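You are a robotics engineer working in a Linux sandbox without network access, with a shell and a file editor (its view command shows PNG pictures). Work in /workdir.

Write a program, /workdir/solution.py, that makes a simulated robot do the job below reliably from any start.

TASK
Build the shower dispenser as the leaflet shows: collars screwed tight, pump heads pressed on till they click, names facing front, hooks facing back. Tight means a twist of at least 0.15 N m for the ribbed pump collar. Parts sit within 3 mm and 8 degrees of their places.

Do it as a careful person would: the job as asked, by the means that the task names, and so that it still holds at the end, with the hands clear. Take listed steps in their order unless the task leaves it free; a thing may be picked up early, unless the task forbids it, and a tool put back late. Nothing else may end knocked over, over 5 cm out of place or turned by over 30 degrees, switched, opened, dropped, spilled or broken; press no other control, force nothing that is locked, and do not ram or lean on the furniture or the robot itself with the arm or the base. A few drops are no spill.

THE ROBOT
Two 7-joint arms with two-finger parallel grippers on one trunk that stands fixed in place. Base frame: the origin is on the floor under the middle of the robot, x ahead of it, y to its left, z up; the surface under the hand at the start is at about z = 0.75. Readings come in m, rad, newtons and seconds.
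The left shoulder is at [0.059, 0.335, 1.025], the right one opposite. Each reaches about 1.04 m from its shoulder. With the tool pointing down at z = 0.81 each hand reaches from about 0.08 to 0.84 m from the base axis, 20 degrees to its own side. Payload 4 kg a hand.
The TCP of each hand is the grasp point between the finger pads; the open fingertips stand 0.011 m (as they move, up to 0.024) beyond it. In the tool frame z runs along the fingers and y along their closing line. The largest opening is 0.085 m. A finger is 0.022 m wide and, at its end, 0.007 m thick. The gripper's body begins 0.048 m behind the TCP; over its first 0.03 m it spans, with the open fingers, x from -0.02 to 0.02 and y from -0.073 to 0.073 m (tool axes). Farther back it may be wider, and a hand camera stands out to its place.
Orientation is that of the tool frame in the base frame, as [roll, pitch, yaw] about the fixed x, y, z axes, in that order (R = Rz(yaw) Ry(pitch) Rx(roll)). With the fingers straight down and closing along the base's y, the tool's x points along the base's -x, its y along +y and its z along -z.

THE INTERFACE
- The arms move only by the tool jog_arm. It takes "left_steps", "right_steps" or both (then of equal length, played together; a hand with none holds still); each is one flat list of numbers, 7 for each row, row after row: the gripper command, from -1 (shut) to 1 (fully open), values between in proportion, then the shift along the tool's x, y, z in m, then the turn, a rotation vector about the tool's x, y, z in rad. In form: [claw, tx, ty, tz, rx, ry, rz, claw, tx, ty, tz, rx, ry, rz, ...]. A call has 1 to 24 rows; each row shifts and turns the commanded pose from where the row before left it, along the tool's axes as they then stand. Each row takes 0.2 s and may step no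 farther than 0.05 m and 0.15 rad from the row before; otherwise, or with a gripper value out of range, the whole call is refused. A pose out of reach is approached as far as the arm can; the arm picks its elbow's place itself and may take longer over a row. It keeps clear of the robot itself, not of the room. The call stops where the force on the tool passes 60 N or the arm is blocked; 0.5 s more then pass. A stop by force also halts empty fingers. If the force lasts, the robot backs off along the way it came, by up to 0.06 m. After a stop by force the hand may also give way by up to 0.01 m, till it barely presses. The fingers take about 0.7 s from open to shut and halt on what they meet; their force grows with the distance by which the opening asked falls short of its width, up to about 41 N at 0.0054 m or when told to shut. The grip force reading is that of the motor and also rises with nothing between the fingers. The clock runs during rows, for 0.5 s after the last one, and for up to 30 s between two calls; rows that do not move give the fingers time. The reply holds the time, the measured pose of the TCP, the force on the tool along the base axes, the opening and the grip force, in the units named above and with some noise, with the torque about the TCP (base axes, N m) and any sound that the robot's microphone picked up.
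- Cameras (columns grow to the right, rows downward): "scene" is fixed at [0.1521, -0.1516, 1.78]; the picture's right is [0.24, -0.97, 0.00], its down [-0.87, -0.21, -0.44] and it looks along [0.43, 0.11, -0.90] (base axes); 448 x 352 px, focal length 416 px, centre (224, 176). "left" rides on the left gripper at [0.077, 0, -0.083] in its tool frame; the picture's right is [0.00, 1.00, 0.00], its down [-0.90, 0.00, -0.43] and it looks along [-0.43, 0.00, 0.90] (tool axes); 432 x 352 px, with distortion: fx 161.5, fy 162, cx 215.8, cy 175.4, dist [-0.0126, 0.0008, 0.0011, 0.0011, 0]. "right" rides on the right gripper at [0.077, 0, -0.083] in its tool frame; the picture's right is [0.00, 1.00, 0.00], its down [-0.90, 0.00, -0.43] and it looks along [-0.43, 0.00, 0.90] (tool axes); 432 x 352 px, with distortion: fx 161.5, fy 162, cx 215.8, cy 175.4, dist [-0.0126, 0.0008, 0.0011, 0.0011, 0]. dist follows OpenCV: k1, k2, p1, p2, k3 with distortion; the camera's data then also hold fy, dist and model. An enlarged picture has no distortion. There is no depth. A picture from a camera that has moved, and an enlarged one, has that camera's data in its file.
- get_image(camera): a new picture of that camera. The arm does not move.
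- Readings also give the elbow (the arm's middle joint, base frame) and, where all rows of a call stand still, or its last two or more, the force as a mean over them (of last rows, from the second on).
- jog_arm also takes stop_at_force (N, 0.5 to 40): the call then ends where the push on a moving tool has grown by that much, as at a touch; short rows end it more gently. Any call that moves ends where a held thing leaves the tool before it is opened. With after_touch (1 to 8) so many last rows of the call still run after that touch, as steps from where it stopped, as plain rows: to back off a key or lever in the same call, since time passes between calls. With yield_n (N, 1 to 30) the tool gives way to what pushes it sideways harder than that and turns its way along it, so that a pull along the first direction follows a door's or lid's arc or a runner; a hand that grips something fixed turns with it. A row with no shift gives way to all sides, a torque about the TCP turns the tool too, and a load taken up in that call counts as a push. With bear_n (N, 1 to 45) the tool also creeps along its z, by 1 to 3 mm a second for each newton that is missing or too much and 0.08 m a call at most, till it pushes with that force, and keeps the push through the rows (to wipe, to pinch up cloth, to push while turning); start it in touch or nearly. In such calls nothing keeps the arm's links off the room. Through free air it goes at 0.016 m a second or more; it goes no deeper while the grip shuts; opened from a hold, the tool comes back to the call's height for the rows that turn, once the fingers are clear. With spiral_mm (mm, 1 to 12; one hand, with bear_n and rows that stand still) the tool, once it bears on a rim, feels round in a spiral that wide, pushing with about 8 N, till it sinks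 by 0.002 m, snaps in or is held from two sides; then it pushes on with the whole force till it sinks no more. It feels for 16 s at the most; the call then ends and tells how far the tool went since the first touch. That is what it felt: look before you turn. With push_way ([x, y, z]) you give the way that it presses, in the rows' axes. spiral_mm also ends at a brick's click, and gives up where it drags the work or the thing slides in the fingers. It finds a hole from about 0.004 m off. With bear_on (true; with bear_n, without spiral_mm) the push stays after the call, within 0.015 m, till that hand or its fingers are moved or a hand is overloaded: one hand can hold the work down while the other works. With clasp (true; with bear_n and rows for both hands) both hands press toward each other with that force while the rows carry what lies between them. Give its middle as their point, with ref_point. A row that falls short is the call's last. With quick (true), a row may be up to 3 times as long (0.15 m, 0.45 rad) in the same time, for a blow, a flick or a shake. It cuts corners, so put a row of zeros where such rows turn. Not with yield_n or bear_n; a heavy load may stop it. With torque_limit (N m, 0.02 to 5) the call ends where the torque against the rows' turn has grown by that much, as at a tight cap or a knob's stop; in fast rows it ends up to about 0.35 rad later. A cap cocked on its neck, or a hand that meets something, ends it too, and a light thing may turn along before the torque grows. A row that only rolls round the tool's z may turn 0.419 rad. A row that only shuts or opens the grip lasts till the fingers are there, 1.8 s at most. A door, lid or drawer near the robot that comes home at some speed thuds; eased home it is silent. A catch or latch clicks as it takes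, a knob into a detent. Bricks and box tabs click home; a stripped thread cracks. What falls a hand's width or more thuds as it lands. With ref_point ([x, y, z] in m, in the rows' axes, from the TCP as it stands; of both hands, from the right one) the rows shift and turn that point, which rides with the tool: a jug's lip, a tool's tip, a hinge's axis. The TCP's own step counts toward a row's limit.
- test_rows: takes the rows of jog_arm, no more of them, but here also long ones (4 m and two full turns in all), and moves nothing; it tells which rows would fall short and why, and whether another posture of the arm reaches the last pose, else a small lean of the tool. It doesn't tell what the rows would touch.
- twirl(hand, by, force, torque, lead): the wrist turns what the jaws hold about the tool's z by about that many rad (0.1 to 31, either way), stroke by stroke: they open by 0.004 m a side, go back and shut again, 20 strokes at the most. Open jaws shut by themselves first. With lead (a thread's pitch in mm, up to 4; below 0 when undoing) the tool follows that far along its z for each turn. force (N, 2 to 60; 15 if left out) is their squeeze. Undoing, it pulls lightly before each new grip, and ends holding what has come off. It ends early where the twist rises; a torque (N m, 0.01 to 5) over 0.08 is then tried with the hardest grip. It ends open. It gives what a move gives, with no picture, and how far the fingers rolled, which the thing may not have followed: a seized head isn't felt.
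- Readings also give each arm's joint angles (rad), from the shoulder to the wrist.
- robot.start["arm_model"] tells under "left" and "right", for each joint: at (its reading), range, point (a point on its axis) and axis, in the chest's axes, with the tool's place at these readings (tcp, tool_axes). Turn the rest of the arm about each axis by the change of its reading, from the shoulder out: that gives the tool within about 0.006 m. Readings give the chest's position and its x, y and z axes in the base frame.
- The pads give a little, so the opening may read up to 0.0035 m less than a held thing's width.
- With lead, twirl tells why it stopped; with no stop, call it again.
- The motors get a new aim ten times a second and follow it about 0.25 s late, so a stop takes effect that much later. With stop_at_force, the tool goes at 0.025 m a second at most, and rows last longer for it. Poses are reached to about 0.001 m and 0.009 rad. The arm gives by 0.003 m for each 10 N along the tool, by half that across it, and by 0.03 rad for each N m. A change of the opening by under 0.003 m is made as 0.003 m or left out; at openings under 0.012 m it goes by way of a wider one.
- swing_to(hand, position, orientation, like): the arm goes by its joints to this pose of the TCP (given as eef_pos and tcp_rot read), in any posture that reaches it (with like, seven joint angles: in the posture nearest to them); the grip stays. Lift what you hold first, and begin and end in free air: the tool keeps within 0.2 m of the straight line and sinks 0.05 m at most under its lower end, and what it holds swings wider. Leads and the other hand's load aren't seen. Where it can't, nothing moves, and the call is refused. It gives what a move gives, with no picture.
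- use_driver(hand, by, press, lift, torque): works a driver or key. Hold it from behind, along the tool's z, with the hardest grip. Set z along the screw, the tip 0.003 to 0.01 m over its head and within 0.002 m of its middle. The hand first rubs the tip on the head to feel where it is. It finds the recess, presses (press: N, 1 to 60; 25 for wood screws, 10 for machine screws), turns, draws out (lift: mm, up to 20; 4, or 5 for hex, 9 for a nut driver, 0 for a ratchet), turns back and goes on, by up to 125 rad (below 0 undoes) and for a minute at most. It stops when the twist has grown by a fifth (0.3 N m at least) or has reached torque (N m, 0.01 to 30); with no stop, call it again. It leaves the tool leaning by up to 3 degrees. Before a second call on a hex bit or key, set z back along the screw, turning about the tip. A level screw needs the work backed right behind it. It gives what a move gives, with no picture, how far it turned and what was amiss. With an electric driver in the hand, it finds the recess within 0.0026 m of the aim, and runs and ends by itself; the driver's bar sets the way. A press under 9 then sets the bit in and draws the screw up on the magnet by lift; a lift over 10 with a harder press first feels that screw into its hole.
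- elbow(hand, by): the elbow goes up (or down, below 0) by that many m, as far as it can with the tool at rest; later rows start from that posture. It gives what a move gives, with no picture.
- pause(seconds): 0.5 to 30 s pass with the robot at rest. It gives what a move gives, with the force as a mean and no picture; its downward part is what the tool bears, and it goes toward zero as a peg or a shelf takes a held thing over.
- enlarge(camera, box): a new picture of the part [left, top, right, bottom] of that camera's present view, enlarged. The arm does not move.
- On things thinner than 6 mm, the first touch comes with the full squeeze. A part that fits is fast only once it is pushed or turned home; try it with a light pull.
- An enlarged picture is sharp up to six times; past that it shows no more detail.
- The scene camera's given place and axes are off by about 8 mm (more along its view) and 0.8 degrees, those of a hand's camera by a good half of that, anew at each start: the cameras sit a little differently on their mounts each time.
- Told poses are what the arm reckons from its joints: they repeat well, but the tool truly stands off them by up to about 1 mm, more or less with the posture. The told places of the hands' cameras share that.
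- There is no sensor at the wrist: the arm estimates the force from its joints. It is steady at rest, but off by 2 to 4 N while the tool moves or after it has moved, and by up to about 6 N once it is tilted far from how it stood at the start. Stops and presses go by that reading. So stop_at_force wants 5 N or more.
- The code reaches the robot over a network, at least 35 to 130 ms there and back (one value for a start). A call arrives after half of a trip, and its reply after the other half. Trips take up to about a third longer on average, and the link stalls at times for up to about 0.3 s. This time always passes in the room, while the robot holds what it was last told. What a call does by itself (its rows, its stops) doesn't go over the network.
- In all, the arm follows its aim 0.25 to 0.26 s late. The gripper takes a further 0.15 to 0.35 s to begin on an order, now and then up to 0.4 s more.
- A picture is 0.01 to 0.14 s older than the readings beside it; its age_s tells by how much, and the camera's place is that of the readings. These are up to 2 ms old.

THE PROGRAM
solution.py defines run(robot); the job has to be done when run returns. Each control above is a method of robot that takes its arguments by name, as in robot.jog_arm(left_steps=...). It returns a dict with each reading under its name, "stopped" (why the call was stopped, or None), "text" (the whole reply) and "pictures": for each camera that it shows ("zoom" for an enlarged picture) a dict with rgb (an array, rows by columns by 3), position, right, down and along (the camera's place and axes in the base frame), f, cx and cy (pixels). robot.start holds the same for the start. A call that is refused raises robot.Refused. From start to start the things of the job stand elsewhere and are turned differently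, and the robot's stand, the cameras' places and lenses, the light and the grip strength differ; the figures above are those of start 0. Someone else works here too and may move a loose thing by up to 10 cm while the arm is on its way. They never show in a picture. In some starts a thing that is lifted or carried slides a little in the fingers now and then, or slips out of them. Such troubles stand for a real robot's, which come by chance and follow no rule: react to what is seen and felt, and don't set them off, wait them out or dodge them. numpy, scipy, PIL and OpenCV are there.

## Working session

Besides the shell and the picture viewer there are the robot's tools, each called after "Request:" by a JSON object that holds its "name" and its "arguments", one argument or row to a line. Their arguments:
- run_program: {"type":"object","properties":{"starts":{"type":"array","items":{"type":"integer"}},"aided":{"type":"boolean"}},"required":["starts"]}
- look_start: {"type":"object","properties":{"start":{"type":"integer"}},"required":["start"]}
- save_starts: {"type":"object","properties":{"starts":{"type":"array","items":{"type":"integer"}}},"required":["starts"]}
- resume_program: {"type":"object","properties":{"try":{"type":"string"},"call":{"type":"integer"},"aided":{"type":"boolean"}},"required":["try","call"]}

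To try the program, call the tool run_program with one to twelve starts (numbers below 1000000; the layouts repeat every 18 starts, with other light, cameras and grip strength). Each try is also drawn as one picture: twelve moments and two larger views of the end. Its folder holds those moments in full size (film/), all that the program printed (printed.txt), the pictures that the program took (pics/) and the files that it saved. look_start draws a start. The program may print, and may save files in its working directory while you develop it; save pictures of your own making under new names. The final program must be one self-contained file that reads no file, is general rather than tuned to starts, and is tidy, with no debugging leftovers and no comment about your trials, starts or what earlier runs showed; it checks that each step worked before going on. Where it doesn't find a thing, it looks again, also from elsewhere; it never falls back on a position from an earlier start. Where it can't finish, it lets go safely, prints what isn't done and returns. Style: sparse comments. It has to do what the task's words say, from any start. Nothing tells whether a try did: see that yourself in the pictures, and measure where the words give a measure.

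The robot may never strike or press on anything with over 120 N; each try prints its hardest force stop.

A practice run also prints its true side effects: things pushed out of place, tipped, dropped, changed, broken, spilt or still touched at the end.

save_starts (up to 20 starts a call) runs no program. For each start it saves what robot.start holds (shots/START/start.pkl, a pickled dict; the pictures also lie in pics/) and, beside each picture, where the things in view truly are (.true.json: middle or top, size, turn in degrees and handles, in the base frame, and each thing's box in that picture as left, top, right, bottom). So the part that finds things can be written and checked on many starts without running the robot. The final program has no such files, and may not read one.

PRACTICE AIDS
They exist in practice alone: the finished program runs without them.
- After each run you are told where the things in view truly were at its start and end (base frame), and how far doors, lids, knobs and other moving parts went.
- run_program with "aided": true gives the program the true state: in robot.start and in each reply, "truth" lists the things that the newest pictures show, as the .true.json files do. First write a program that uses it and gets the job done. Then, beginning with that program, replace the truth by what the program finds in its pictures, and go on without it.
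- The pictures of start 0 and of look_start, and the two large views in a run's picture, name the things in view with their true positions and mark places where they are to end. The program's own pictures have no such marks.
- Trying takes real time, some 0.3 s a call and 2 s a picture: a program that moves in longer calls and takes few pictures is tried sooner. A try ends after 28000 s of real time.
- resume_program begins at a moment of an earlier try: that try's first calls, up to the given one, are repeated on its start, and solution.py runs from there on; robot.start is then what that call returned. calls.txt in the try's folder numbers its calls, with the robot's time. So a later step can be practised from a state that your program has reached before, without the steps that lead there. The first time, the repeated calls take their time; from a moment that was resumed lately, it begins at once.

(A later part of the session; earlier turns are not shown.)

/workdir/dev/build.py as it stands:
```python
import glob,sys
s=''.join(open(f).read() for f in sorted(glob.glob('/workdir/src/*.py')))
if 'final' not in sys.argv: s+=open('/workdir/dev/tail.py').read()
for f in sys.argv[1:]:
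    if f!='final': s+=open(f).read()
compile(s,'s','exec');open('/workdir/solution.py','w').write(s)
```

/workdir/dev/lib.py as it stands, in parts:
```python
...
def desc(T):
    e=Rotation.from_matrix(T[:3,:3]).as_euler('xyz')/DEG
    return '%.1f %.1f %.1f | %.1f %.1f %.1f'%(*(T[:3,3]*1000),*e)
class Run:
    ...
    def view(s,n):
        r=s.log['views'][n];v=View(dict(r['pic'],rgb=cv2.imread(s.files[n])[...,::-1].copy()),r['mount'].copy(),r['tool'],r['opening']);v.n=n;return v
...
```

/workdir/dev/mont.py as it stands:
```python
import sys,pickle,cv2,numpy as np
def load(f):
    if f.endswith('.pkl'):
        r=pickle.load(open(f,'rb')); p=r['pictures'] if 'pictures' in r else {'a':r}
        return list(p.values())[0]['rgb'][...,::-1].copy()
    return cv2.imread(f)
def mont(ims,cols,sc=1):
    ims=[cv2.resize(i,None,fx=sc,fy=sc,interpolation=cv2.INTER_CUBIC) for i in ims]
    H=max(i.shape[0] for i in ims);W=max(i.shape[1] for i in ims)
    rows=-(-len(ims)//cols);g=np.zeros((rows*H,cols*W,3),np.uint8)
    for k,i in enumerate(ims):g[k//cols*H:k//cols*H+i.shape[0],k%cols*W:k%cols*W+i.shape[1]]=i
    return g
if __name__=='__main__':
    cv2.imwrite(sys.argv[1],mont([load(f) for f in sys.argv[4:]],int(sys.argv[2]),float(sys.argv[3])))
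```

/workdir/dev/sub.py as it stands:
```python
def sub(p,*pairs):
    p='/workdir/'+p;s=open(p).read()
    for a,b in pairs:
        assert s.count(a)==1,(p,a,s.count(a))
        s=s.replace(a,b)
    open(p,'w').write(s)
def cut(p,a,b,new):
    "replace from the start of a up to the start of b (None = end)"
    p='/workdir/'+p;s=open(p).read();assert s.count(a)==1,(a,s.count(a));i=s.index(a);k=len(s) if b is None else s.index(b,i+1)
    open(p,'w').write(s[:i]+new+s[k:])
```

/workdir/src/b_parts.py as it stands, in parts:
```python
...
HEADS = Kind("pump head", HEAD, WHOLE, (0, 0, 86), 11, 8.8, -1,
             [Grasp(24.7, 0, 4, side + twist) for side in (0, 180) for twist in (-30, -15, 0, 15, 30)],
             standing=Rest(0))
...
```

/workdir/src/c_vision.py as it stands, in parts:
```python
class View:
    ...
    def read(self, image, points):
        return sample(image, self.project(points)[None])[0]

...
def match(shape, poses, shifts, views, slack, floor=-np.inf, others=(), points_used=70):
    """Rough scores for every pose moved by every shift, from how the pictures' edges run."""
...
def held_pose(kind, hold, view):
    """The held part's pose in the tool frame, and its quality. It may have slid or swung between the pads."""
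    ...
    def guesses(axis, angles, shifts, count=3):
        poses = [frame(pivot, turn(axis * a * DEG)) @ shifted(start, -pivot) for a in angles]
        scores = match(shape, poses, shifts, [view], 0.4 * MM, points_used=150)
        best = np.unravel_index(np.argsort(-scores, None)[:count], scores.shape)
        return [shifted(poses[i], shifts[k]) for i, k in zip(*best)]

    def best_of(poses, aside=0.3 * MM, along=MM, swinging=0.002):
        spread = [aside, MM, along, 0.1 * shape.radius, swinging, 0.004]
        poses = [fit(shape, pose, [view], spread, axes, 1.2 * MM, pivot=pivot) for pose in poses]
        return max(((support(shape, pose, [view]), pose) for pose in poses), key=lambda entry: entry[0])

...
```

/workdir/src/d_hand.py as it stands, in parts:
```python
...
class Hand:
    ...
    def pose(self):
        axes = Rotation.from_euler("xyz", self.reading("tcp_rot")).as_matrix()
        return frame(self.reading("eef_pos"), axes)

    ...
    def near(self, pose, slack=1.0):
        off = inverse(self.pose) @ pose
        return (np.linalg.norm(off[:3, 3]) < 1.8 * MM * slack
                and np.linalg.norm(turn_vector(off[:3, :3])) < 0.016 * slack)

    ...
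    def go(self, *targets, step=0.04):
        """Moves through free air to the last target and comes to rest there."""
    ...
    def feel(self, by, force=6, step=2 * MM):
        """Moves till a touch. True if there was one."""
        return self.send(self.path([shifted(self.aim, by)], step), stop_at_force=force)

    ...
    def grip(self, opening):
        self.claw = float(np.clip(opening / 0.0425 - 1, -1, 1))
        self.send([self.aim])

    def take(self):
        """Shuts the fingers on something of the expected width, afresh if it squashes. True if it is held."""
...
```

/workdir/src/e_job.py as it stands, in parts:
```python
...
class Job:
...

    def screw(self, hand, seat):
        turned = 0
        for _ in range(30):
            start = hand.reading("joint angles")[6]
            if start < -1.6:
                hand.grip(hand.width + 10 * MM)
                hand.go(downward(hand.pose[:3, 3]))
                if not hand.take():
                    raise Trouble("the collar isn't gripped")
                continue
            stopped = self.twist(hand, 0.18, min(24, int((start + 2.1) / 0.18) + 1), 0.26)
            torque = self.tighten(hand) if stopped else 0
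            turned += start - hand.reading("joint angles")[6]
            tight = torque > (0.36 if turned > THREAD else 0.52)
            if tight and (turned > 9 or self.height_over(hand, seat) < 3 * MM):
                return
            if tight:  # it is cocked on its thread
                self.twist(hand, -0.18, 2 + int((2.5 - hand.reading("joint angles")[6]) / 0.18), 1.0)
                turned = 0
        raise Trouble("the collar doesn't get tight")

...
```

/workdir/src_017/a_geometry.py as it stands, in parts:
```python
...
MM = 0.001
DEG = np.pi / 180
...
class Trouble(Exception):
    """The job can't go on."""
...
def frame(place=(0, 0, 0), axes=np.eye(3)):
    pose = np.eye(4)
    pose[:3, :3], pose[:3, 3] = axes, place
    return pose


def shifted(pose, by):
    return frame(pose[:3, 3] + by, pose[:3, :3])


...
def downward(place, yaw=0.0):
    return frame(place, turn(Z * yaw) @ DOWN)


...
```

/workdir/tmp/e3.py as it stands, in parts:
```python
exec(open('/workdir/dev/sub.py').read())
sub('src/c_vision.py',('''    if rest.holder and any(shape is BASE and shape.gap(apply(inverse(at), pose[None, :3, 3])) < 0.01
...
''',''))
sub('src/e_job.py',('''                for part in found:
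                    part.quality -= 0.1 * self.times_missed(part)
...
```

View /workdir/tmp/a.png

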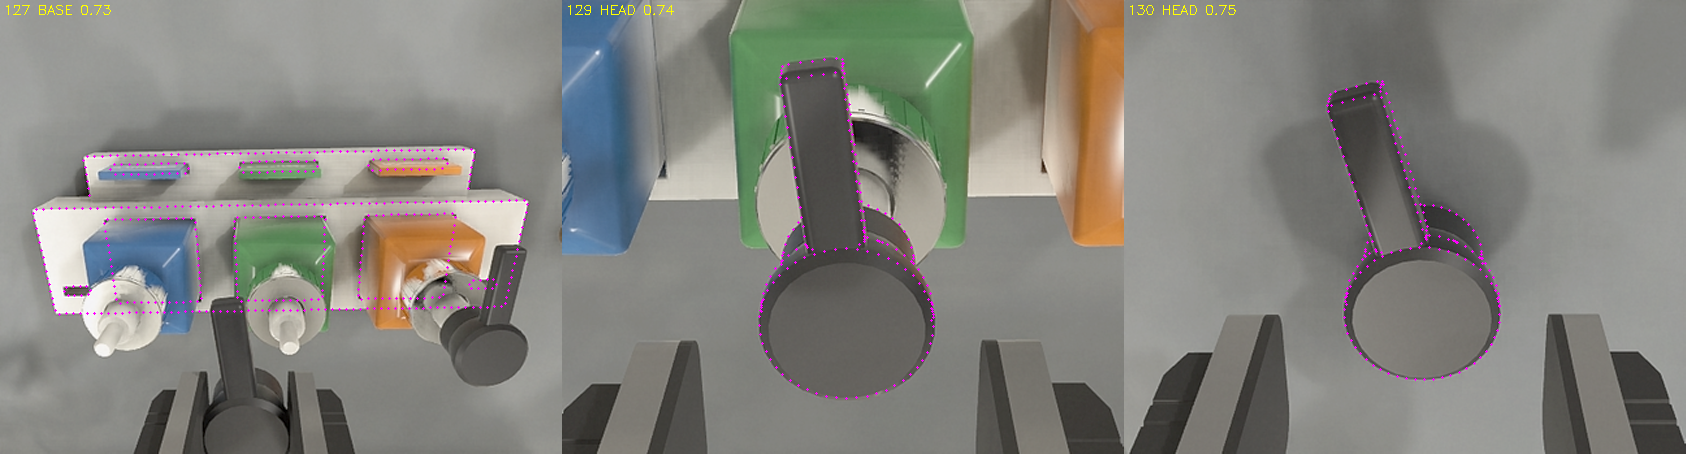

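```bash
cd /workdir && cat dev/lib.py; cat dev/inhand.py | head -40; grep -h "LIH" runs/01[6-9]_*/log.txt | awk '{for(i=1;i<=NF;i++) if($i ~ /^q0/){q=substr($i,2); if(q<0.5) print}}' | cut -c1-120 | head -60; sed -n '/^def fit/,/^def support/p' src/c_vision.py
```

```text
import glob,pickle,sys
sys.path.insert(0,'/workdir/dev')
from mont import mont
for _f in sorted(glob.glob('/workdir/src/*.py')): exec(compile(open(_f).read(),_f,'exec'))
np.set_printoptions(precision=2,suppress=True,linewidth=160)
M1={'right':np.array([.06,.13,3.36,-3.67,-4.6,-6.2])/1e3,'left':np.array([-.79,1.6,-1.34,-4.11,-4.77,-5.03])/1e3}
M1['right'][:3]-=np.array([0,-.43,.903])*0.0017
def oldview(f,h,opening=0.085):
    r=pickle.load(open(f,'rb'));p=r['pictures']['zoom']
    if 'readings' in r:
        d=r['readings'];T=frame(d[h+'_eef_pos'],Rotation.from_euler('xyz',d[h+'_tcp_rot']).as_matrix());opening=d[h+'_opening']
    else:
        A=np.c_[p['right'],p['down'],p['along']]@np.array([[0,1,0],[-.9029,0,-.4298],[-.4298,0,.9029]]);T=frame(p['position']-A@[.077,0,-.083],A)
    return View(p,M1[h],T,opening)
def draw(v,items,sc=1.5,txt='',crop=None):
    im=cv2.resize(v.rgb[...,::-1],None,fx=sc,fy=sc,interpolation=cv2.INTER_CUBIC);im=(255*(im/255.)**0.75).astype(np.uint8)
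    for it in items:
        shape,pose=it[:2];kw=it[2] if len(it)>2 else {}
        P,_=v.edges_of(shape,pose,**kw)
        if len(P):
            uv=(v.project(apply(pose,P))+.5)*sc-.5
            for u in uv:cv2.circle(im,(int(round(u[0])),int(round(u[1]))),1,(255,0,255),-1)
    if crop and len(P):
        c=(uv.min(0)+uv.max(0))/2;im=cv2.getRectSubPix(im,crop,(float(c[0]),float(c[1])))
    cv2.putText(im,txt,(3,14),0,.45,(0,255,255),1)
    return im
def desc(T):
    e=Rotation.from_matrix(T[:3,:3]).as_euler('xyz')/DEG
    return '%.1f %.1f %.1f | %.1f %.1f %.1f'%(*(T[:3,3]*1000),*e)
class Run:
    def __init__(s,d):
        s.d=(glob.glob(f'/workdir/runs/{d}')+glob.glob(f'/workdir/runs/{d}*'))[0];s.log=pickle.load(open(s.d+'/log.pkl','rb'));s.files=sorted(glob.glob(s.d+'/pics/*_zoom.png'),key=lambda f:int(f.split('/')[-1].split('_')[0]))
        s.files=s.files[len(s.files)-len(s.log['views']):]
    def view(s,n):
        r=s.log['views'][n];v=View(dict(r['pic'],rgb=cv2.imread(s.files[n])[...,::-1].copy()),r['mount'].copy(),r['tool'],r['opening']);v.n=n;return v
    def show(s,n,sc=1.0,top=1):
        F=sorted([f for f in s.log['fits'] if n in f['views']],key=lambda f:-f['q'])[:top]
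        return draw(s.view(n),[(globals()[f['shape']],f['pose'],dict(floor=f['floor'])) for f in F if f['shape']],sc,f"{n} "+' '.join('%s %.2f'%(f['shape'],f['q']) for f in F[:1]))
# inhand.py RUN... : in-hand estimator on recorded views; prints change of hold (x y z | roll swing) and quality
exec(open('/workdir/dev/lib.py').read())
import re
K={k.name:k for k in (PLATES,BOTTLES,SEALS,PUMPS,COLLARS,HEADS,HOOKS)}
def cases(run):
    a=Run(run);first=None
    for l in open(a.d+'/log.txt'):
        if '*pick' in l: first=None;k=0
        m=re.match(r'\d+/(\d+) +look_in_hand . (?:orange |green |blue )?([a-z ]+)None\S+ \[([^\]]+)\]',l)
        if m:
            x=np.array(m[3].replace('|',' ').split(),float);k+=1
            if first is None: first=frame(x[:3]*MM,Rotation.from_euler('xyz',x[3:]*DEG).as_matrix())
            if k<=2: yield K[m[2]],first,a,int(m[1])-1,k
if __name__=='__main__':
  for run in sys.argv[1:]:
    line='';last=None
    for kind,hold,a,n,k in cases(run):
        if kind is not last: print(line);line=kind.name[-6:]+': ';last=kind
        h,q=held_pose(kind,hold if k==1 else h,a.view(n));r=turn_vector(h[:3,:3]@hold[:3,:3].T)/DEG
        line+='%.1f %.1f %.1f|%.1f %.1f q%.0f%s'%(*((h-hold)[:3,3]*1000),*r[:2],q*100,' > ' if k==1 else ';  ')
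    print(line.replace('-0.0','0'))
716/167    LIH pump head q0.33 [-3.1 -1.0 38.0|166.9 21.3 147.3] w24.8
189/61   LIH green bottle q0.44 [-0.1 1.7 61.5|180.0 -0.1 -90.1] w45.9
207/66   LIH orange bottle q0.46 [23.5 2.1 35.5|-179.7 -40.1 179.9] w45.9
210/67   LIH orange bottle q0.36 [23.3 1.2 35.6|-179.9 -40.1 179.9] w45.9
614/129    LIH pump head q0.37 [-0.5 -0.5 27.6|180.0 -0.1 179.8] w24.5
def fit(shape, pose, views, spread, axes=np.eye(3), reach=2.5 * MM, floor=-np.inf, others=(), mount_spread=None,
        pivot=None):
    """Moves the pose onto the pictures' edges. spread: how far it may be off along and about the given axes.

    With mount_spread the camera's mount is corrected as well.
    """
    pivot = apply(pose, shape.middle) if pivot is None else pivot
    spread = np.r_[spread, [] if mount_spread is None else mount_spread] + 1e-7
    start, state, first_mount = pose, np.zeros(len(spread)), views[0].mount.copy()
    for window in np.r_[np.geomspace(reach, 0.6 * MM, 7), 0.5 * MM, 0.5 * MM]:
        rows, errors = [np.diag(1 / spread)], [-state / spread]
        for view in views:
            points, normals = view.edges_of(shape, pose, floor, others)
            if len(points) < 5:
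                continue
            points, camera, size = apply(pose, points), view.camera, view.pixel_size(pivot)
            span = max(1.5, window / size)
            offsets, clear = view.nearest_edges(view.project(points), normals, span)
            local = apply(inverse(camera), points)
            slope = np.c_[normals, -(normals * local[:, :2]).sum(1) / local[:, 2]] * view.f / local[:, 2:]
            world = slope @ camera[:3, :3].T
            columns = [world @ axes, np.cross(points - pivot - axes @ state[:3], world) @ axes]
            if mount_spread is not None:
                columns += [-slope, -np.cross(local, slope)]
            weight = np.sqrt(clear / (1 + (2.5 * offsets / span) ** 2)) / max(0.7, 0.6 * span)
            rows.append(np.hstack(columns) * weight[:, None])
            errors.append(offsets * weight)
        state += np.linalg.lstsq(np.vstack(rows) * spread, np.concatenate(errors), rcond=None)[0] * spread
        pose = frame(pivot + axes @ state[:3], turn(axes @ state[3:6])) @ shifted(start, -pivot)
        if mount_spread is not None:
            views[0].mount[:] = first_mount + state[6:]
    return pose


def match(shape, poses, shifts, views, slack, floor=-np.inf, others=(), points_used=70):
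    """Rough scores for every pose moved by every shift, from how the pictures' edges run."""
    total, count = np.zeros((2, len(poses), len(shifts), 2))
    for view in views:
        centre = apply(poses[0], shape.middle)
        if not view.shows(centre + shifts, -3 * MM).any():
            continue
        field = view.edge_field(int(np.clip(round(slack / view.pixel_size(centre) - 0.3), 0, 6)))
        to_camera = inverse(view.camera)
        moves = (shifts @ to_camera[:3, :3].T).astype(np.float32)
        for i, pose in enumerate(poses):
            points, normals = view.edges_of(shape, pose, floor, others, anywhere=True)
            if len(points) < 5:
                continue
            chosen = np.linspace(0, len(points) - 1, min(points_used, len(points))).astype(int)
            ways = np.round(np.arctan2(normals[chosen, 1], normals[chosen, 0]) * 8 / np.pi).astype(int) % 8
            local = apply(to_camera @ pose, points[chosen]).astype(np.float32) + moves[:, None]
            columns, rows = (np.clip(local[..., k] / local[..., 2] * view.f + (view.centre[k] + 0.5), 0,
                                     field.shape[2 - k] - 1).astype(np.int32) for k in (0, 1))
            seen, weights = field[ways, rows, columns], both_ways(normals[chosen]) / len(chosen)
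            total[i] += np.nan_to_num(seen) @ weights
            count[i] += np.isfinite(seen) @ weights
    return balanced(total, count) * (1 - 0.6 * np.exp(-count.sum(2)))


def colour_share(shape, pose, colour, views, floor=-np.inf, others=()):
    """The share of the shape that shows the colour, where no other bottle is in line with it."""
    points = apply(pose, shape.middle + 0.7 * (shape.cloud - shape.middle))
    points, seen = points[points[:, 2] > floor + 2 * MM], []
    for view in views:
        eye, keep = view.camera[:3, 3], view.shows(points)
        for other, at in others:
            if other is BOTTLE:
                keep &= ~other.hides(apply(inverse(at), 2 * points - eye), apply(inverse(at), eye), 2 * MM)
        seen += list(view.read(view.tinted[colour], points)[keep])
    return np.mean(seen) if len(seen) > 0.2 * len(points) else 0.0


def candidates(shape, rest, level, views, low, high, colour=None, grid=2.5 * MM, yaws=None, tile=0.09):
    """(score, pose) of the best match in each patch where the shape's middle may lie between low and high."""
    if yaws is None:
        spread = np.linalg.norm(((shape.cloud - shape.middle) @ rest.axes.T)[:, :2], axis=1).max()
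        yaws = np.linspace(0, rest.period, max(1, round(rest.period * spread / (1.7 * grid))), endpoint=False)
    in_sight = shape.cloud[(shape.cloud @ rest.axes.T)[:, 2] + rest.height > rest.hidden]
    middle = (in_sight.min(0) + in_sight.max(0)) / 2
    height = level + rest.height + (rest.axes @ middle)[2]
    steps = np.arange(-tile / 2, tile / 2, grid)
    all_shifts = np.array([(a, b, 0) for a in steps for b in steps])
    found = []
    for x, y in itertools.product(*(np.arange(a, b, tile) + tile / 2 for a, b in zip(low, high))):
        places = all_shifts + (x, y, height)
        likely, sighted = np.zeros(len(places)), np.zeros(len(places))
        for view in views:
            size = max(3, int(2 * shape.radius / view.pixel_size(places[0])))
            hint = view.filled(colour, places[0]) if colour else cv2.dilate(view.busy, np.ones((size // 2 + 1,) * 2))
            sighted += view.shows(places)
            likely += view.shows(places) * view.read(hint, places)
        shifts = all_shifts[(likely > (0.45 if colour else 0.3) * sighted) & (places[:, :2] <= high).all(1)]
        if not len(shifts):
            continue
        turns = [turn(Z * yaw) @ rest.axes for yaw in yaws]
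        poses = [frame((x, y, height) - axes @ middle, axes) for axes in turns]
        scores = match(shape, poses, shifts, views, grid / 2, level + rest.hidden)
        for _ in range(3):
            i, k = np.unravel_index(scores.argmax(), scores.shape)
            if scores[i, k] > 0.08:
                found.append((scores[i, k], shifted(poses[i], shifts[k])))
            scores[:, np.linalg.norm(shifts - shifts[k], axis=1) < 4 * grid] = 0
    return sorted(found, key=lambda c: -c[0])


def refined(kind, rest, level, pose, views, colour=None, reach=3 * MM, others=()):
    """The part fitted near the pose, as it rests."""
    floor = level + rest.hidden
    spread = [4 * MM, 4 * MM, 0.3 * MM + 0.03 * rest.play, rest.play, rest.play, 0.15 if rest.period else 0]
    others = [(shape, at) for shape, at in others if shape.gap(apply(inverse(at), pose[None, :3, 3])) < 0.15]
    pose = fit(kind.shape, pose, views, spread, reach=reach, floor=floor, others=others)
    quality = support(kind.shape, pose, views, floor, others)
    cloud = apply(pose, kind.shape.cloud)
    cloud = cloud[cloud[:, 2] > floor + 3 * MM]
    if any((shape.gap(apply(inverse(at), cloud)) < MM).mean() > 0.1 for shape, at in others):
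        quality = 0
    if len(views) > 1 and sum(view.shows(apply(pose, kind.shape.middle[None]))[0] for view in views) < 2:
        quality *= 0.75
    if colour:
        quality *= min(1, colour_share(kind.shape, pose, colour, views, floor, others) / 0.7)
    return Part(kind, pose, rest, quality, colour)


def coloured_bodies(colour, level, views, low, high, step=6 * MM):
    """The middles of bottle-sized spaces that show the colour from every side."""
    spans = [np.arange(a, b, step) for a, b in zip((*low, level - 0.01), (*high, level + 0.13))]
    grid = np.stack(np.meshgrid(*spans, indexing="ij"), -1)
    points, (hits, seen) = grid.reshape(-1, 3), np.zeros((2, grid[..., 0].size))
    for view in views:
        shown = view.shows(points)
        mask = view.filled(colour, view.on_level(view.centre, level + 0.06)[0])
        seen += shown
        hits += shown * sample(mask, view.project(grid).reshape(len(grid), -1, 2)).ravel()
    full = uniform_filter(np.float32((hits > 0.7 * seen) & (seen > 1)).reshape(grid.shape[:3]), 9, mode="constant")
    middles, full = [], full.ravel()
    while full.max() > 0.4 and len(middles) < 2:
        near = np.linalg.norm(points - points[full.argmax()], axis=1) < 0.07
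        middles.append(points[near & (full > 0.85 * full.max())].mean(0))
        full[near] = 0
    return middles


def askew_bottles(colour, level, views, low, high, others):
    """Bottles in any attitude and at any height."""
    attitudes = [turn(Z * bearing) @ turn(Y * tilt) @ turn(Z * (roll - bearing))
                 for tilt in np.arange(0, 106, 15) * DEG for roll in np.arange(0, 90, 18) * DEG
                 for bearing in np.linspace(0, WHOLE, max(1, round(22 * np.sin(tilt))), endpoint=False)]
    across, upward = np.arange(-10, 11, 4) * MM, np.arange(-21, 15, 7) * MM
    shifts, parts = np.array(list(itertools.product(across, across, upward))), []
    for middle in coloured_bodies(colour, level, views, low, high):
        near = sorted(views, key=lambda v: -v.shows(middle + 2 * shifts).mean() / v.pixel_size(middle))[:4]
        poses = [frame(middle - axes @ BOTTLE.middle, axes) for axes in attitudes]
        scores = match(BOTTLE, poses, shifts, near, 2.5 * MM)
        for i in np.argsort(-scores.max(1))[:16]:
            pose = fit(BOTTLE, shifted(poses[i], shifts[scores[i].argmax()]), near, [6 * MM] * 3 + [0.15] * 3,
                       reach=6 * MM)
            rest = Rest((pose[2, 3] - level) / MM, pose[:3, :3], play=3)
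            parts.append(refined(BOTTLES, rest, level, pose, views, colour, 3 * MM, others))
            parts[-1].quality -= 0.03
    return parts


def spot(kind, level, views, low, high, colour=None, others=(), anyhow=False, tries=20):
    """Possible parts of a kind in the pictures, the best first and no two in one place."""
    grid, parts = 3.5 * MM if kind is BOTTLES else 2.5 * MM, []
    rests = kind.rests(anyhow or kind is BOTTLES)
    for rest in rests:
        guesses = candidates(kind.shape, rest, level, views, low, high, colour, grid)[:tries // min(3, len(rests))]
        parts += [refined(kind, rest, level, pose, views, colour, 1.3 * grid, others) for _, pose in guesses]
    if kind is BOTTLES and not any(part.quality > 0.57 for part in parts):
        parts += askew_bottles(colour, level, views, low, high, others)
    distinct = []
    for part in sorted(parts, key=lambda p: -p.quality):
        if all(np.linalg.norm(part.middle - other.middle) > kind.shape.radius for other in distinct):
            distinct.append(part)
    return distinct


def held_pose(kind, hold, view):
    """The held part's pose in the tool frame, and its quality. It may have slid or swung between the pads."""
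    shape, axes = kind.shape, view.tool[:3, :3]
    pivot = apply(view.tool, 16 * MM * Z)

    def guesses(axis, angles, shifts, count=3):
        poses = [frame(pivot, turn(axis * a * DEG)) @ shifted(start, -pivot) for a in angles]
        scores = match(shape, poses, shifts, [view], 0.4 * MM, points_used=150)
        best = np.unravel_index(np.argsort(-scores, None)[:count], scores.shape)
        return [shifted(poses[i], shifts[k]) for i, k in zip(*best)]

    def best_of(poses, aside=0.3 * MM, along=MM, swinging=0.002):
        spread = [aside, MM, along, 0.1 * shape.radius, swinging, 0.004]
        poses = [fit(shape, pose, [view], spread, axes, 1.2 * MM, pivot=pivot) for pose in poses]
        return max(((support(shape, pose, [view]), pose) for pose in poses), key=lambda entry: entry[0])

    start, steps = view.tool @ hold, np.arange(-2, 2.1, 0.5)
    rolls = steps if kind in (PUMPS, HOOKS) else [0]
    quality, pose = best_of([start] + guesses(axes[:, 0], rolls, np.outer(steps, MM * axes[:, 1])), along=0.3 * MM)
    down = np.outer(np.arange(-3, 14), -MM * Z)
    for other, margin in ((best_of(guesses(Z, [0], down)), 0.08),
                          (best_of(guesses(axes[:, 1], range(-16, 17), down), swinging=0.02), 0.15)):
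        if other[0] > max(0.42, quality + margin):
            quality, pose = other
    if quality < 0.5:
        anywhere = np.vstack([down + axes[:, 0] * x * MM for x in range(-7, 8)])
        other = best_of(guesses(axes[:, 1], range(-24, 25), anywhere, 12), MM, MM, 0.02)
        if other[0] > max(0.42, quality + 0.08):
            quality, pose = other
    return inverse(view.tool) @ pose, quality


def lettering(pose, view):
    """The face of a name plate that is in view (-1 or 1 along its x), and the height of the white letters on it."""
    side = np.sign(apply(inverse(pose), view.camera[:3, 3])[0])
    spots = np.array(list(itertools.product([2 * side], np.arange(-14, 14, 0.4), np.arange(4, 32, 0.4)))) * MM
    saturation, white = (view.read(image, apply(pose, spots)) for image in (view.saturation, view.smooth.min(2)))
    letters = (saturation < 0.55 * np.median(saturation)) | (white > 1.4 * np.median(white) + 10)
    return side, np.median(spots[letters, 2]) if letters.mean() > 0.04 else None
```

```bash
cd /workdir && cp -r src src_019 && cat > tmp/e.py <<'E'
exec(open('/workdir/dev/sub.py').read())
sub('src/c_vision.py',('''    for other, margin in ((best_of(guesses(Z, [0], down)), 0.08),
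''','''    twists = range(-20, 21) if kind is HEADS else [0]
    for other, margin in ((best_of(guesses(axes[:, 2], twists, down)), 0.08),
'''),('It may have slid or swung between the pads.','It may have slid, swung or rolled between the pads.'))
sub('src/e_job.py',('''                hand.grip(hand.width + 10 * MM)
                hand.go(downward(hand.pose[:3, 3]))
                if not hand.take():
                    raise Trouble("the collar isn't gripped")
                continue
''','''                self.regrip(hand)
                continue
'''),('''    def screw(self, hand, seat):
''','''    def regrip(self, hand):
        """Turns the open hand back. It rises first, since bearing down leaves the arm's aim too low."""
        place = hand.pose
        hand.grip(hand.width + 10 * MM)
        hand.go(shifted(place, 0.015 * Z))
        hand.go(downward(place[:3, 3] + 0.015 * Z))
        hand.feel(-0.015 * Z, step=5 * MM)
        if not hand.near(downward(place[:3, 3]), 3) or not hand.take():
            raise Trouble("the collar isn't gripped")

    def screw(self, hand, seat):
'''))
E
python3 tmp/e.py; cat > tmp/t.py <<'E'
exec(open('/workdir/dev/lib.py').read())
import re
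for run in ['019_start60','019_start38','019_start41','019_start55','019_start65']:
    a=Run(run);prev=None;out=''
    for l in open(a.d+'/log.txt'):
        m=re.match(r'\d+/(\d+) +LIH pump head q(\S+) \[([^\]]+)\]',l)
        if '*pick' in l: prev=None
        if m:
            x=np.array(m[3].replace('|',' ').split(),float);H=frame(x[:3]*MM,Rotation.from_euler('xyz',x[3:]*DEG).as_matrix())
            if prev is not None:
                h,q=held_pose(HEADS,prev,a.view(int(m[1])-1));print(run[-2:],m[1],m[2],m[3],'->',desc(h),'%.2f'%q)
            prev=H
E
OMP_NUM_THREADS=1 python3 tmp/t.py
```

```text
60 124 0.70 0.5 0.1 28.3|179.9 0.2 -179.2 -> 0.5 0.1 28.2 | 179.9 0.2 -179.2 0.70
60 129 0.37 -0.5 -0.5 27.6|180.0 -0.1 179.8 -> -0.1 -0.4 27.0 | 179.9 -0.1 173.9 0.66
60 134 0.69 0.2 -0.7 28.3|179.8 -0.1 165.2 -> 0.2 -0.7 28.3 | 179.8 -0.1 165.1 0.69
38 116 0.70 -0.5 -0.2 27.8|179.7 0.0 180.0 -> -0.5 -0.2 27.7 | 179.7 0.1 180.0 0.70
38 121 0.72 0.0 -0.0 28.6|179.8 0.2 179.8 -> 0.0 -0.0 28.7 | 179.8 0.2 179.8 0.72
38 126 0.68 0.0 -0.4 27.8|179.9 -0.1 165.1 -> 0.0 -0.4 27.8 | 179.9 -0.1 165.1 0.68
41 109 0.66 0.3 0.2 28.3|-179.9 -0.1 179.2 -> 0.3 0.2 28.3 | -179.9 -0.0 179.3 0.66
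41 114 0.67 0.3 0.2 28.4|179.8 -0.1 179.5 -> 0.3 0.2 28.4 | 179.8 -0.1 179.5 0.67
41 125 0.66 0.1 0.4 28.1|179.9 -0.1 164.9 -> 0.1 0.4 28.1 | 179.9 -0.0 164.9 0.66
55 110 0.67 1.3 -0.2 28.0|-180.0 0.0 -179.4 -> 1.3 -0.2 28.0 | 180.0 0.1 -179.4 0.67
55 115 0.64 -0.1 -0.6 28.1|180.0 0.1 180.0 -> -0.1 -0.6 28.1 | 180.0 0.1 180.0 0.64
55 120 0.70 -0.2 -0.2 28.1|179.9 0.2 179.8 -> -0.2 -0.2 28.2 | 179.9 0.2 179.8 0.69
65 113 0.65 -1.2 -0.1 28.6|179.8 0.1 -179.7 -> -1.2 -0.1 28.6 | 179.9 0.1 -179.7 0.65
65 118 0.71 0.2 -0.1 28.0|179.9 0.4 179.7 -> 0.2 -0.1 28.0 | 179.9 0.4 179.7 0.71
65 123 0.64 0.7 -0.3 28.1|-179.9 0.2 165.3 -> 0.7 -0.3 28.1 | -179.8 0.2 165.3 0.64
```

```bash
cd /workdir && cat > tmp/e.py <<'E'
exec(open('/workdir/dev/sub.py').read())
sub('src/e_job.py',('''        hand.go(downward(place[:3, 3] + 0.015 * Z))
        hand.feel(-0.015 * Z, step=5 * MM)
        if not hand.near(downward(place[:3, 3]), 3) or not hand.take():
''','''        hand.go(downward(place[:3, 3] + 0.015 * Z), downward(place[:3, 3]), step=5 * MM)
        if not hand.take():
'''))
E
python3 tmp/e.py; for d in runs/01[4-9]_*; do echo "$(basename $d): $(grep -c '\*put ' $d/log.txt) puts; $(grep -h -e 'Looking' -e 'Stopped' $d/printed.txt | cut -c1-70 | sed 's/Looking again, as the //' | tr '\n' ';' | cut -c1-330)"; done
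```

```text
014_start21: 0 puts; 
014_start24: 0 puts; 
014_start28: 20 puts; 
014_start29: 20 puts; 
014_start36: 0 puts; 
014_start37: 0 puts; 
015_start28: 0 puts; 
016_start38: 11 puts; Looking again, as no name plate is found.;Looking again, as no name plate is found.;Looking again, as no name plate is found.;Looking again, as no name plate is found.;orange bottle isn't where it was.;orange bottle isn't where it was.;orange bottle isn't where it was.;orange bottle isn't where it was.;neck seal isn't gripped.;n
016_start39: 20 puts; neck seal isn't gripped.;neck seal isn't where it was.;collar isn't where it was.;pump head isn't in its seat.;pump head isn't in its seat.;Looking again, as no pump head is found.;Looking again, as no pump head is found.;Looking again, as no pump head is found.;Looking again, as no pump head is found.;Looking again, as no pump 
016_start40: 20 puts; neck seal isn't gripped.;neck seal isn't gripped.;
016_start41: 18 puts; orange name plate isn't where it was.;neck seal isn't in its seat.;neck seal isn't in its seat.;neck seal isn't where it was.;neck seal isn't where it was.;neck seal isn't where it was.;neck seal isn't where it was.;neck seal isn't where it was.;neck seal isn't where it was.;Looking again, as no neck seal is found.;neck seal isn
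016_start42: 19 puts; neck seal isn't gripped.;
016_start43: 20 puts; 
016_start44: 20 puts; 
016_start45: 20 puts; neck seal isn't gripped.;
016_start48: 20 puts; 
016_start49: 20 puts; neck seal isn't gripped.;neck seal isn't gripped.;
016_start50: 18 puts; neck seal isn't in its seat.;neck seal isn't where it was.;neck seal isn't where it was.;neck seal isn't where it was.;neck seal isn't where it was.;pump isn't in its seat.;pump isn't in its seat.;Looking again, as no pump is found.;Looking again, as no pump is found.;Looking again, as no pump is found.;Looking again, as no pump
016_start54: 20 puts; neck seal isn't gripped.;
017_start38: 19 puts; neck seal has slipped out.;neck seal has slipped out.;neck seal has slipped out.;neck seal has slipped out.;neck seal has slipped out.;neck seal has slipped out.;collar has slipped out.;pump head isn't in its seat.;pump head isn't gripped.;pump head isn't gripped.;Looking again, as no pump head is found.;Looking again, as no pum
017_start39: 20 puts; neck seal has slipped out.;collar isn't where it was.;hook isn't where it was.;hook isn't where it was.;
017_start41: 6 puts; neck seal has slipped out.;neck seal has slipped out.;neck seal isn't gripped.;neck seal isn't gripped.;neck seal has slipped out.;neck seal has slipped out.;Stopped, as a neck seal can't be fitted. Not done: the right neck seal;
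017_start43: 18 puts; neck seal has slipped out.;pump head isn't where it was.;pump head isn't where it was.;pump head isn't in its seat.;Looking again, as no pump head is found.;Looking again, as no pump head is found.;Stopped, as a pump head can't be fitted. Not done: the middle pump hea;
017_start44: 20 puts; Looking again, as no name plate is found.;neck seal has slipped out.;neck seal has slipped out.;neck seal has slipped out.;neck seal has slipped out.;collar isn't gripped.;
017_start50: 5 puts; blue bottle has slipped out.;blue bottle has slipped out.;Looking again, as no bottle is found.;Looking again, as no bottle is found.;Looking again, as no bottle is found.;Looking again, as no bottle is found.;Stopped, as a bottle can't be fitted. Not done: the right bottle, the ;
018_start44:  puts; 
019_start38: 20 puts; collar isn't gripped.;
019_start41: 21 puts; pump head has slipped out.;
019_start50: 13 puts; Stopped, as the collar isn't gripped. Not done: the left collar, the m;
019_start55: 20 puts; 
019_start60: 21 puts; green bottle has slipped out.;collar isn't where it was.;
019_start65: 20 puts; grep: runs/018_start44/log.txt: No such file or directory
```

```bash
cd /workdir && (OMP_NUM_THREADS=1 python3 dev/mock.py 12 2>&1 | tail -5); python3 dev/build.py; python3 -m py_compile solution.py && wc -l solution.py
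```

```text
  heights {'plate': (55, 52, 455), 'bottle': (74, 38, 403), 'seal': (77, 41, 534), 'pump': (61, 90, 440), 'collar': (68, 82, 540), 'head': (59, 143, 507), 'hook': (47, 40, 557)}
['12'] calls 387 rows 3101 pics 129 30s {'lower_in seal / bottle': 0, 'pick pump / pump': 2, 'put pump / pump': 1, 'travel hook / head': 6, 'travel hook / collar': 10}
1600 solution.py
```

Request:
{"name": "run_program", "arguments": {
  "starts": [108,111,116,120,123,125]
}}

```text
start 108: the program ran to its end; ended at 1137 s after 605 calls; force stops 0; side effects: none; picture: runs/020_start108/film.png
truly, at the start (base frame, m): orange dispenser bottle middle [0.606, 0.144, 0.803], turned -131.0 degrees; neck seal middle [0.535, 0.215, 0.775], turned -90.0 degrees; dispenser pump middle [0.44, -0.315, 0.814], turned -90.0 degrees; orange name plate middle [0.455, 0.055, 0.78], turned -90.0 degrees; green dispenser bottle middle [0.594, 0.059, 0.803], turned 144.0 degrees; neck seal middle [0.535, 0.135, 0.775], turned -90.0 degrees; dispenser pump middle [0.44, -0.395, 0.814], turned -90.0 degrees; green name plate middle [0.455, 0.215, 0.78], turned -90.0 degrees; blue dispenser bottle middle [0.689, 0.312, 0.8], turned -139.0 degrees; neck seal middle [0.535, 0.055, 0.775], turned -90.0 degrees; dispenser pump middle [0.44, -0.475, 0.814], turned -90.0 degrees; blue name plate middle [0.455, 0.135, 0.78], turned -90.0 degrees; hanging hook middle [0.679, -0.355, 0.814], turned -90.0 degrees; hanging hook middle [0.679, -0.435, 0.814], turned -90.0 degrees; ribbed pump collar middle [0.59, -0.315, 0.769], turned -90.0 degrees; pump head middle [0.507, -0.315, 0.77], turned -90.0 degrees
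truly, at the end (base frame, m): orange dispenser bottle middle [0.547, -0.055, 0.811], turned -89.0 degrees; neck seal middle [0.547, -0.055, 0.852], turned -96.0 degrees; dispenser pump middle [0.547, -0.056, 0.837], turned -116.0 degrees; orange name plate middle [0.501, -0.055, 0.784], turned -88.0 degrees; green dispenser bottle middle [0.549, -0.123, 0.811], turned -178.0 degrees; neck seal middle [0.548, -0.123, 0.852], turned -99.0 degrees; green name plate middle [0.502, -0.124, 0.784], turned -88.0 degrees; blue dispenser bottle middle [0.551, -0.191, 0.811], turned -180.0 degrees; neck seal middle [0.551, -0.191, 0.852], turned -96.0 degrees; dispenser pump middle [0.552, -0.19, 0.837], turned -83.0 degrees; blue name plate middle [0.504, -0.191, 0.784], turned -88.0 degrees; hanging hook middle [0.575, -0.009, 0.822], turned -88.0 degrees; hanging hook middle [0.581, -0.235, 0.822], turned -88.0 degrees; ribbed pump collar middle [0.547, -0.055, 0.853], turned 76.0 degrees; pump head middle [0.534, -0.056, 0.891], turned -89.0 degrees; ribbed pump collar middle [0.549, -0.123, 0.853], turned 81.0 degrees
Looking again, as the pump head isn't where it was.
real 2473 cpu 145

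start 111: the program ran to its end; ended at 1580 s after 841 calls; force stops 0; side effects: none; picture: runs/020_start111/film.png
truly, at the start (base frame, m): orange dispenser bottle middle [0.664, 0.327, 0.803], turned -131.0 degrees; neck seal middle [0.535, 0.365, 0.775], turned -90.0 degrees; dispenser pump middle [0.44, -0.165, 0.814], turned -90.0 degrees; orange name plate middle [0.455, 0.205, 0.78], turned -90.0 degrees; green dispenser bottle middle [0.4, 0.21, 0.803], turned 144.0 degrees; neck seal middle [0.535, 0.285, 0.775], turned -90.0 degrees; dispenser pump middle [0.44, -0.245, 0.814], turned -90.0 degrees; green name plate middle [0.455, 0.365, 0.78], turned -90.0 degrees; blue dispenser bottle middle [0.63, 0.441, 0.803], turned -85.0 degrees; neck seal middle [0.535, 0.205, 0.775], turned -90.0 degrees; dispenser pump middle [0.44, -0.325, 0.814], turned -90.0 degrees; blue name plate middle [0.455, 0.285, 0.78], turned -90.0 degrees; hanging hook middle [0.679, -0.205, 0.814], turned -90.0 degrees; hanging hook middle [0.679, -0.285, 0.814], turned -90.0 degrees; ribbed pump collar middle [0.59, -0.165, 0.769], turned -90.0 degrees; pump head middle [0.507, -0.165, 0.77], turned -90.0 degrees
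truly, at the end (base frame, m): orange dispenser bottle middle [0.542, 0.095, 0.811], turned -90.0 degrees; neck seal middle [0.542, 0.095, 0.852], turned -91.0 degrees; dispenser pump middle [0.542, 0.095, 0.837], turned -92.0 degrees; orange name plate middle [0.495, 0.094, 0.784], turned -89.0 degrees; green dispenser bottle middle [0.543, 0.027, 0.811], turned 180.0 degrees; neck seal middle [0.543, 0.027, 0.852], turned -91.0 degrees; dispenser pump middle [0.543, 0.027, 0.837], turned -92.0 degrees; green name plate middle [0.496, 0.026, 0.784], turned -89.0 degrees; blue dispenser bottle middle [0.544, -0.041, 0.811], turned -89.0 degrees; neck seal middle [0.545, -0.041, 0.852], turned -89.0 degrees; dispenser pump middle [0.545, -0.041, 0.837], turned -89.0 degrees; blue name plate middle [0.498, -0.042, 0.784], turned -89.0 degrees; hanging hook middle [0.68, -0.204, 0.814], turned -90.0 degrees; hanging hook middle [0.68, -0.284, 0.814], turned -90.0 degrees; ribbed pump collar middle [0.542, 0.095, 0.853], turned 78.0 degrees; pump head middle [0.508, -0.164, 0.77], turned -90.0 degrees
Looking again, as the collar has slipped out.
Looking again, as the collar isn't gripped.
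Looking again, as the collar isn't gripped.
Looking again, as the collar isn't gripped.
Looking again, as the collar isn't gripped.
Looking again, as no collar is found.
Looking again, as no collar is found.
Looking again, as no collar is found.
Looking again, as no collar is found.
Looking again, as no collar is found.
Looking again, as no collar is found.
Stopped, as a collar can't be fitted. Not done: the right collar, the left pump head, the middle pump head, the right pump head, the left hook, the right hook
real 2636 cpu 251

start 116: the program ran to its end; ended at 1158 s after 610 calls; force stops 0; side effects: none; picture: runs/020_start116/film.png
truly, at the start (base frame, m): orange dispenser bottle middle [0.587, 0.16, 0.803], turned -81.0 degrees; neck seal middle [0.535, 0.215, 0.775], turned -90.0 degrees; dispenser pump middle [0.44, -0.315, 0.814], turned -90.0 degrees; orange name plate middle [0.455, 0.055, 0.78], turned -90.0 degrees; green dispenser bottle middle [0.65, 0.055, 0.803], turned -90.0 degrees; neck seal middle [0.535, 0.135, 0.775], turned -90.0 degrees; dispenser pump middle [0.44, -0.395, 0.814], turned -90.0 degrees; green name plate middle [0.455, 0.215, 0.78], turned -90.0 degrees; blue dispenser bottle middle [0.676, 0.359, 0.773], turned -173.0 degrees; neck seal middle [0.535, 0.055, 0.775], turned -90.0 degrees; dispenser pump middle [0.44, -0.475, 0.814], turned -90.0 degrees; blue name plate middle [0.455, 0.135, 0.78], turned -90.0 degrees; hanging hook middle [0.679, -0.355, 0.814], turned -90.0 degrees; hanging hook middle [0.68, -0.435, 0.814], turned -90.0 degrees; ribbed pump collar middle [0.59, -0.315, 0.769], turned -90.0 degrees; pump head middle [0.507, -0.315, 0.77], turned -90.0 degrees
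truly, at the end (base frame, m): orange dispenser bottle middle [0.544, -0.055, 0.811], turned -89.0 degrees; neck seal middle [0.545, -0.055, 0.852], turned -94.0 degrees; dispenser pump middle [0.544, -0.055, 0.837], turned -78.0 degrees; orange name plate middle [0.498, -0.057, 0.784], turned -89.0 degrees; green dispenser bottle middle [0.546, -0.123, 0.811], turned -88.0 degrees; neck seal middle [0.546, -0.123, 0.852], turned -90.0 degrees; dispenser pump middle [0.546, -0.123, 0.837], turned -90.0 degrees; green name plate middle [0.5, -0.124, 0.784], turned -89.0 degrees; blue dispenser bottle middle [0.548, -0.191, 0.811], turned 1.0 degrees; neck seal middle [0.548, -0.191, 0.852], turned -90.0 degrees; dispenser pump middle [0.548, -0.191, 0.837], turned -76.0 degrees; blue name plate middle [0.501, -0.193, 0.784], turned -89.0 degrees; hanging hook middle [0.573, -0.009, 0.821], turned -88.0 degrees; hanging hook middle [0.579, -0.236, 0.821], turned -88.0 degrees; ribbed pump collar middle [0.544, -0.055, 0.853], turned 75.0 degrees; pump head middle [0.532, -0.055, 0.891], turned -89.0 degrees
real 2440 cpu 124

start 120: the program ran to its end; ended at 1163 s after 612 calls; force stops 0; side effects: none; picture: runs/020_start120/film.png
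truly, at the start (base frame, m): orange dispenser bottle middle [0.685, 0.483, 0.803], turned -59.0 degrees; neck seal middle [0.535, 0.415, 0.775], turned -90.0 degrees; dispenser pump middle [0.44, -0.115, 0.814], turned -90.0 degrees; orange name plate middle [0.455, 0.255, 0.78], turned -90.0 degrees; green dispenser bottle middle [0.65, 0.255, 0.803], turned -90.0 degrees; neck seal middle [0.535, 0.335, 0.775], turned -90.0 degrees; dispenser pump middle [0.44, -0.195, 0.814], turned -90.0 degrees; green name plate middle [0.455, 0.415, 0.78], turned -90.0 degrees; blue dispenser bottle middle [0.404, 0.46, 0.803], turned -43.0 degrees; neck seal middle [0.535, 0.255, 0.775], turned -90.0 degrees; dispenser pump middle [0.44, -0.275, 0.814], turned -90.0 degrees; blue name plate middle [0.455, 0.335, 0.78], turned -90.0 degrees; hanging hook middle [0.679, -0.155, 0.814], turned -90.0 degrees; hanging hook middle [0.679, -0.235, 0.814], turned -90.0 degrees; ribbed pump collar middle [0.59, -0.115, 0.769], turned -90.0 degrees; pump head middle [0.507, -0.115, 0.77], turned -90.0 degrees
truly, at the end (base frame, m): orange dispenser bottle middle [0.549, 0.148, 0.811], turned -94.0 degrees; neck seal middle [0.549, 0.148, 0.852], turned -95.0 degrees; dispenser pump middle [0.55, 0.148, 0.837], turned -97.0 degrees; orange name plate middle [0.502, 0.15, 0.784], turned -93.0 degrees; green dispenser bottle middle [0.545, 0.08, 0.811], turned -94.0 degrees; neck seal middle [0.545, 0.079, 0.852], turned -72.0 degrees; dispenser pump middle [0.545, 0.08, 0.837], turned -73.0 degrees; green name plate middle [0.498, 0.082, 0.784], turned -93.0 degrees; blue dispenser bottle middle [0.541, 0.012, 0.811], turned -3.0 degrees; neck seal middle [0.541, 0.012, 0.852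], turned -119.0 degrees; dispenser pump middle [0.541, 0.012, 0.837], turned -121.0 degrees; blue name plate middle [0.494, 0.015, 0.784], turned -93.0 degrees; hanging hook middle [0.581, 0.191, 0.821], turned -93.0 degrees; hanging hook middle [0.567, -0.034, 0.822], turned -93.0 degrees; ribbed pump collar middle [0.549, 0.148, 0.853], turned 68.0 degrees; pump head middle [0.537, 0.148, 0.891], turned -93.0 degrees
real 2564 cpu 120

start 123: the program ran to its end; ended at 1141 s after 584 calls; force stops 0; side effects: none; picture: runs/020_start123/film.png
truly, at the start (base frame, m): orange dispenser bottle middle [0.703, 0.278, 0.803], turned 58.0 degrees; neck seal middle [0.535, 0.315, 0.775], turned -90.0 degrees; dispenser pump middle [0.44, -0.215, 0.814], turned -90.0 degrees; orange name plate middle [0.455, 0.155, 0.78], turned -90.0 degrees; green dispenser bottle middle [0.65, 0.155, 0.803], turned -90.0 degrees; neck seal middle [0.535, 0.235, 0.775], turned -90.0 degrees; dispenser pump middle [0.44, -0.295, 0.814], turned -90.0 degrees; green name plate middle [0.455, 0.315, 0.78], turned -90.0 degrees; blue dispenser bottle middle [0.607, 0.353, 0.803], turned 139.0 degrees; neck seal middle [0.535, 0.155, 0.775], turned -90.0 degrees; dispenser pump middle [0.44, -0.375, 0.814], turned -90.0 degrees; blue name plate middle [0.455, 0.235, 0.78], turned -90.0 degrees; hanging hook middle [0.679, -0.255, 0.814], turned -90.0 degrees; ribbed pump collar middle [0.59, -0.215, 0.769], turned -90.0 degrees; pump head middle [0.507, -0.215, 0.77], turned -90.0 degrees; ribbed pump collar middle [0.59, -0.295, 0.769], turned -90.0 degrees
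truly, at the end (base frame, m): orange dispenser bottle middle [0.541, 0.043, 0.811], turned 90.0 degrees; neck seal middle [0.54, 0.044, 0.852], turned -68.0 degrees; orange name plate middle [0.494, 0.043, 0.784], turned -89.0 degrees; green dispenser bottle middle [0.542, -0.025, 0.811], turned -89.0 degrees; neck seal middle [0.541, -0.025, 0.852], turned -74.0 degrees; dispenser pump middle [0.541, -0.025, 0.837], turned -90.0 degrees; green name plate middle [0.496, -0.025, 0.784], turned -89.0 degrees; blue dispenser bottle middle [0.543, -0.092, 0.811], turned -179.0 degrees; neck seal middle [0.543, -0.093, 0.852], turned -89.0 degrees; dispenser pump middle [0.543, -0.092, 0.837], turned -92.0 degrees; blue name plate middle [0.497, -0.094, 0.784], turned -89.0 degrees; hanging hook middle [0.57, 0.089, 0.821], turned -89.0 degrees; hanging hook middle [0.575, -0.136, 0.821], turned -89.0 degrees; ribbed pump collar middle [0.541, 0.043, 0.853], turned 72.0 degrees; pump head middle [0.528, 0.044, 0.891], turned -89.0 degrees; ribbed pump collar middle [0.542, -0.025, 0.853], turned 76.0 degrees
real 2464 cpu 123

start 125: the program ran to its end; ended at 1140 s after 611 calls; force stops 0; side effects: none; picture: runs/020_start125/film.png
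truly, at the start (base frame, m): orange dispenser bottle middle [0.633, 0.337, 0.803], turned -59.0 degrees; neck seal middle [0.535, 0.365, 0.775], turned -90.0 degrees; dispenser pump middle [0.44, -0.165, 0.814], turned -90.0 degrees; orange name plate middle [0.455, 0.205, 0.78], turned -90.0 degrees; green dispenser bottle middle [0.65, 0.205, 0.803], turned -90.0 degrees; neck seal middle [0.535, 0.285, 0.775], turned -90.0 degrees; dispenser pump middle [0.44, -0.245, 0.814], turned -90.0 degrees; green name plate middle [0.455, 0.365, 0.78], turned -90.0 degrees; blue dispenser bottle middle [0.405, 0.265, 0.803], turned -124.0 degrees; neck seal middle [0.535, 0.205, 0.775], turned -90.0 degrees; dispenser pump middle [0.44, -0.325, 0.814], turned -90.0 degrees; blue name plate middle [0.455, 0.285, 0.78], turned -90.0 degrees; hanging hook middle [0.679, -0.205, 0.814], turned -90.0 degrees; hanging hook middle [0.679, -0.285, 0.814], turned -90.0 degrees; ribbed pump collar middle [0.59, -0.165, 0.769], turned -90.0 degrees; pump head middle [0.507, -0.165, 0.77], turned -90.0 degrees
truly, at the end (base frame, m): orange dispenser bottle middle [0.542, 0.095, 0.811], turned -89.0 degrees; neck seal middle [0.542, 0.095, 0.852], turned -89.0 degrees; orange name plate middle [0.495, 0.094, 0.784], turned -89.0 degrees; green dispenser bottle middle [0.542, 0.027, 0.811], turned -90.0 degrees; neck seal middle [0.542, 0.027, 0.852], turned -105.0 degrees; dispenser pump middle [0.543, 0.027, 0.837], turned -89.0 degrees; green name plate middle [0.496, 0.027, 0.784], turned -89.0 degrees; blue dispenser bottle middle [0.543, -0.041, 0.811], turned -89.0 degrees; neck seal middle [0.543, -0.041, 0.852], turned -86.0 degrees; dispenser pump middle [0.543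, -0.041, 0.837], turned -92.0 degrees; blue name plate middle [0.497, -0.042, 0.784], turned -89.0 degrees; hanging hook middle [0.571, 0.141, 0.821], turned -89.0 degrees; hanging hook middle [0.575, -0.085, 0.821], turned -89.0 degrees; ribbed pump collar middle [0.542, 0.095, 0.853], turned 76.0 degrees; pump head middle [0.529, 0.096, 0.89], turned -90.0 degrees; ribbed pump collar middle [0.542, 0.027, 0.853], turned 76.0 degrees
Looking again, as the pump head isn't where it was.
real 2399 cpu 130
```

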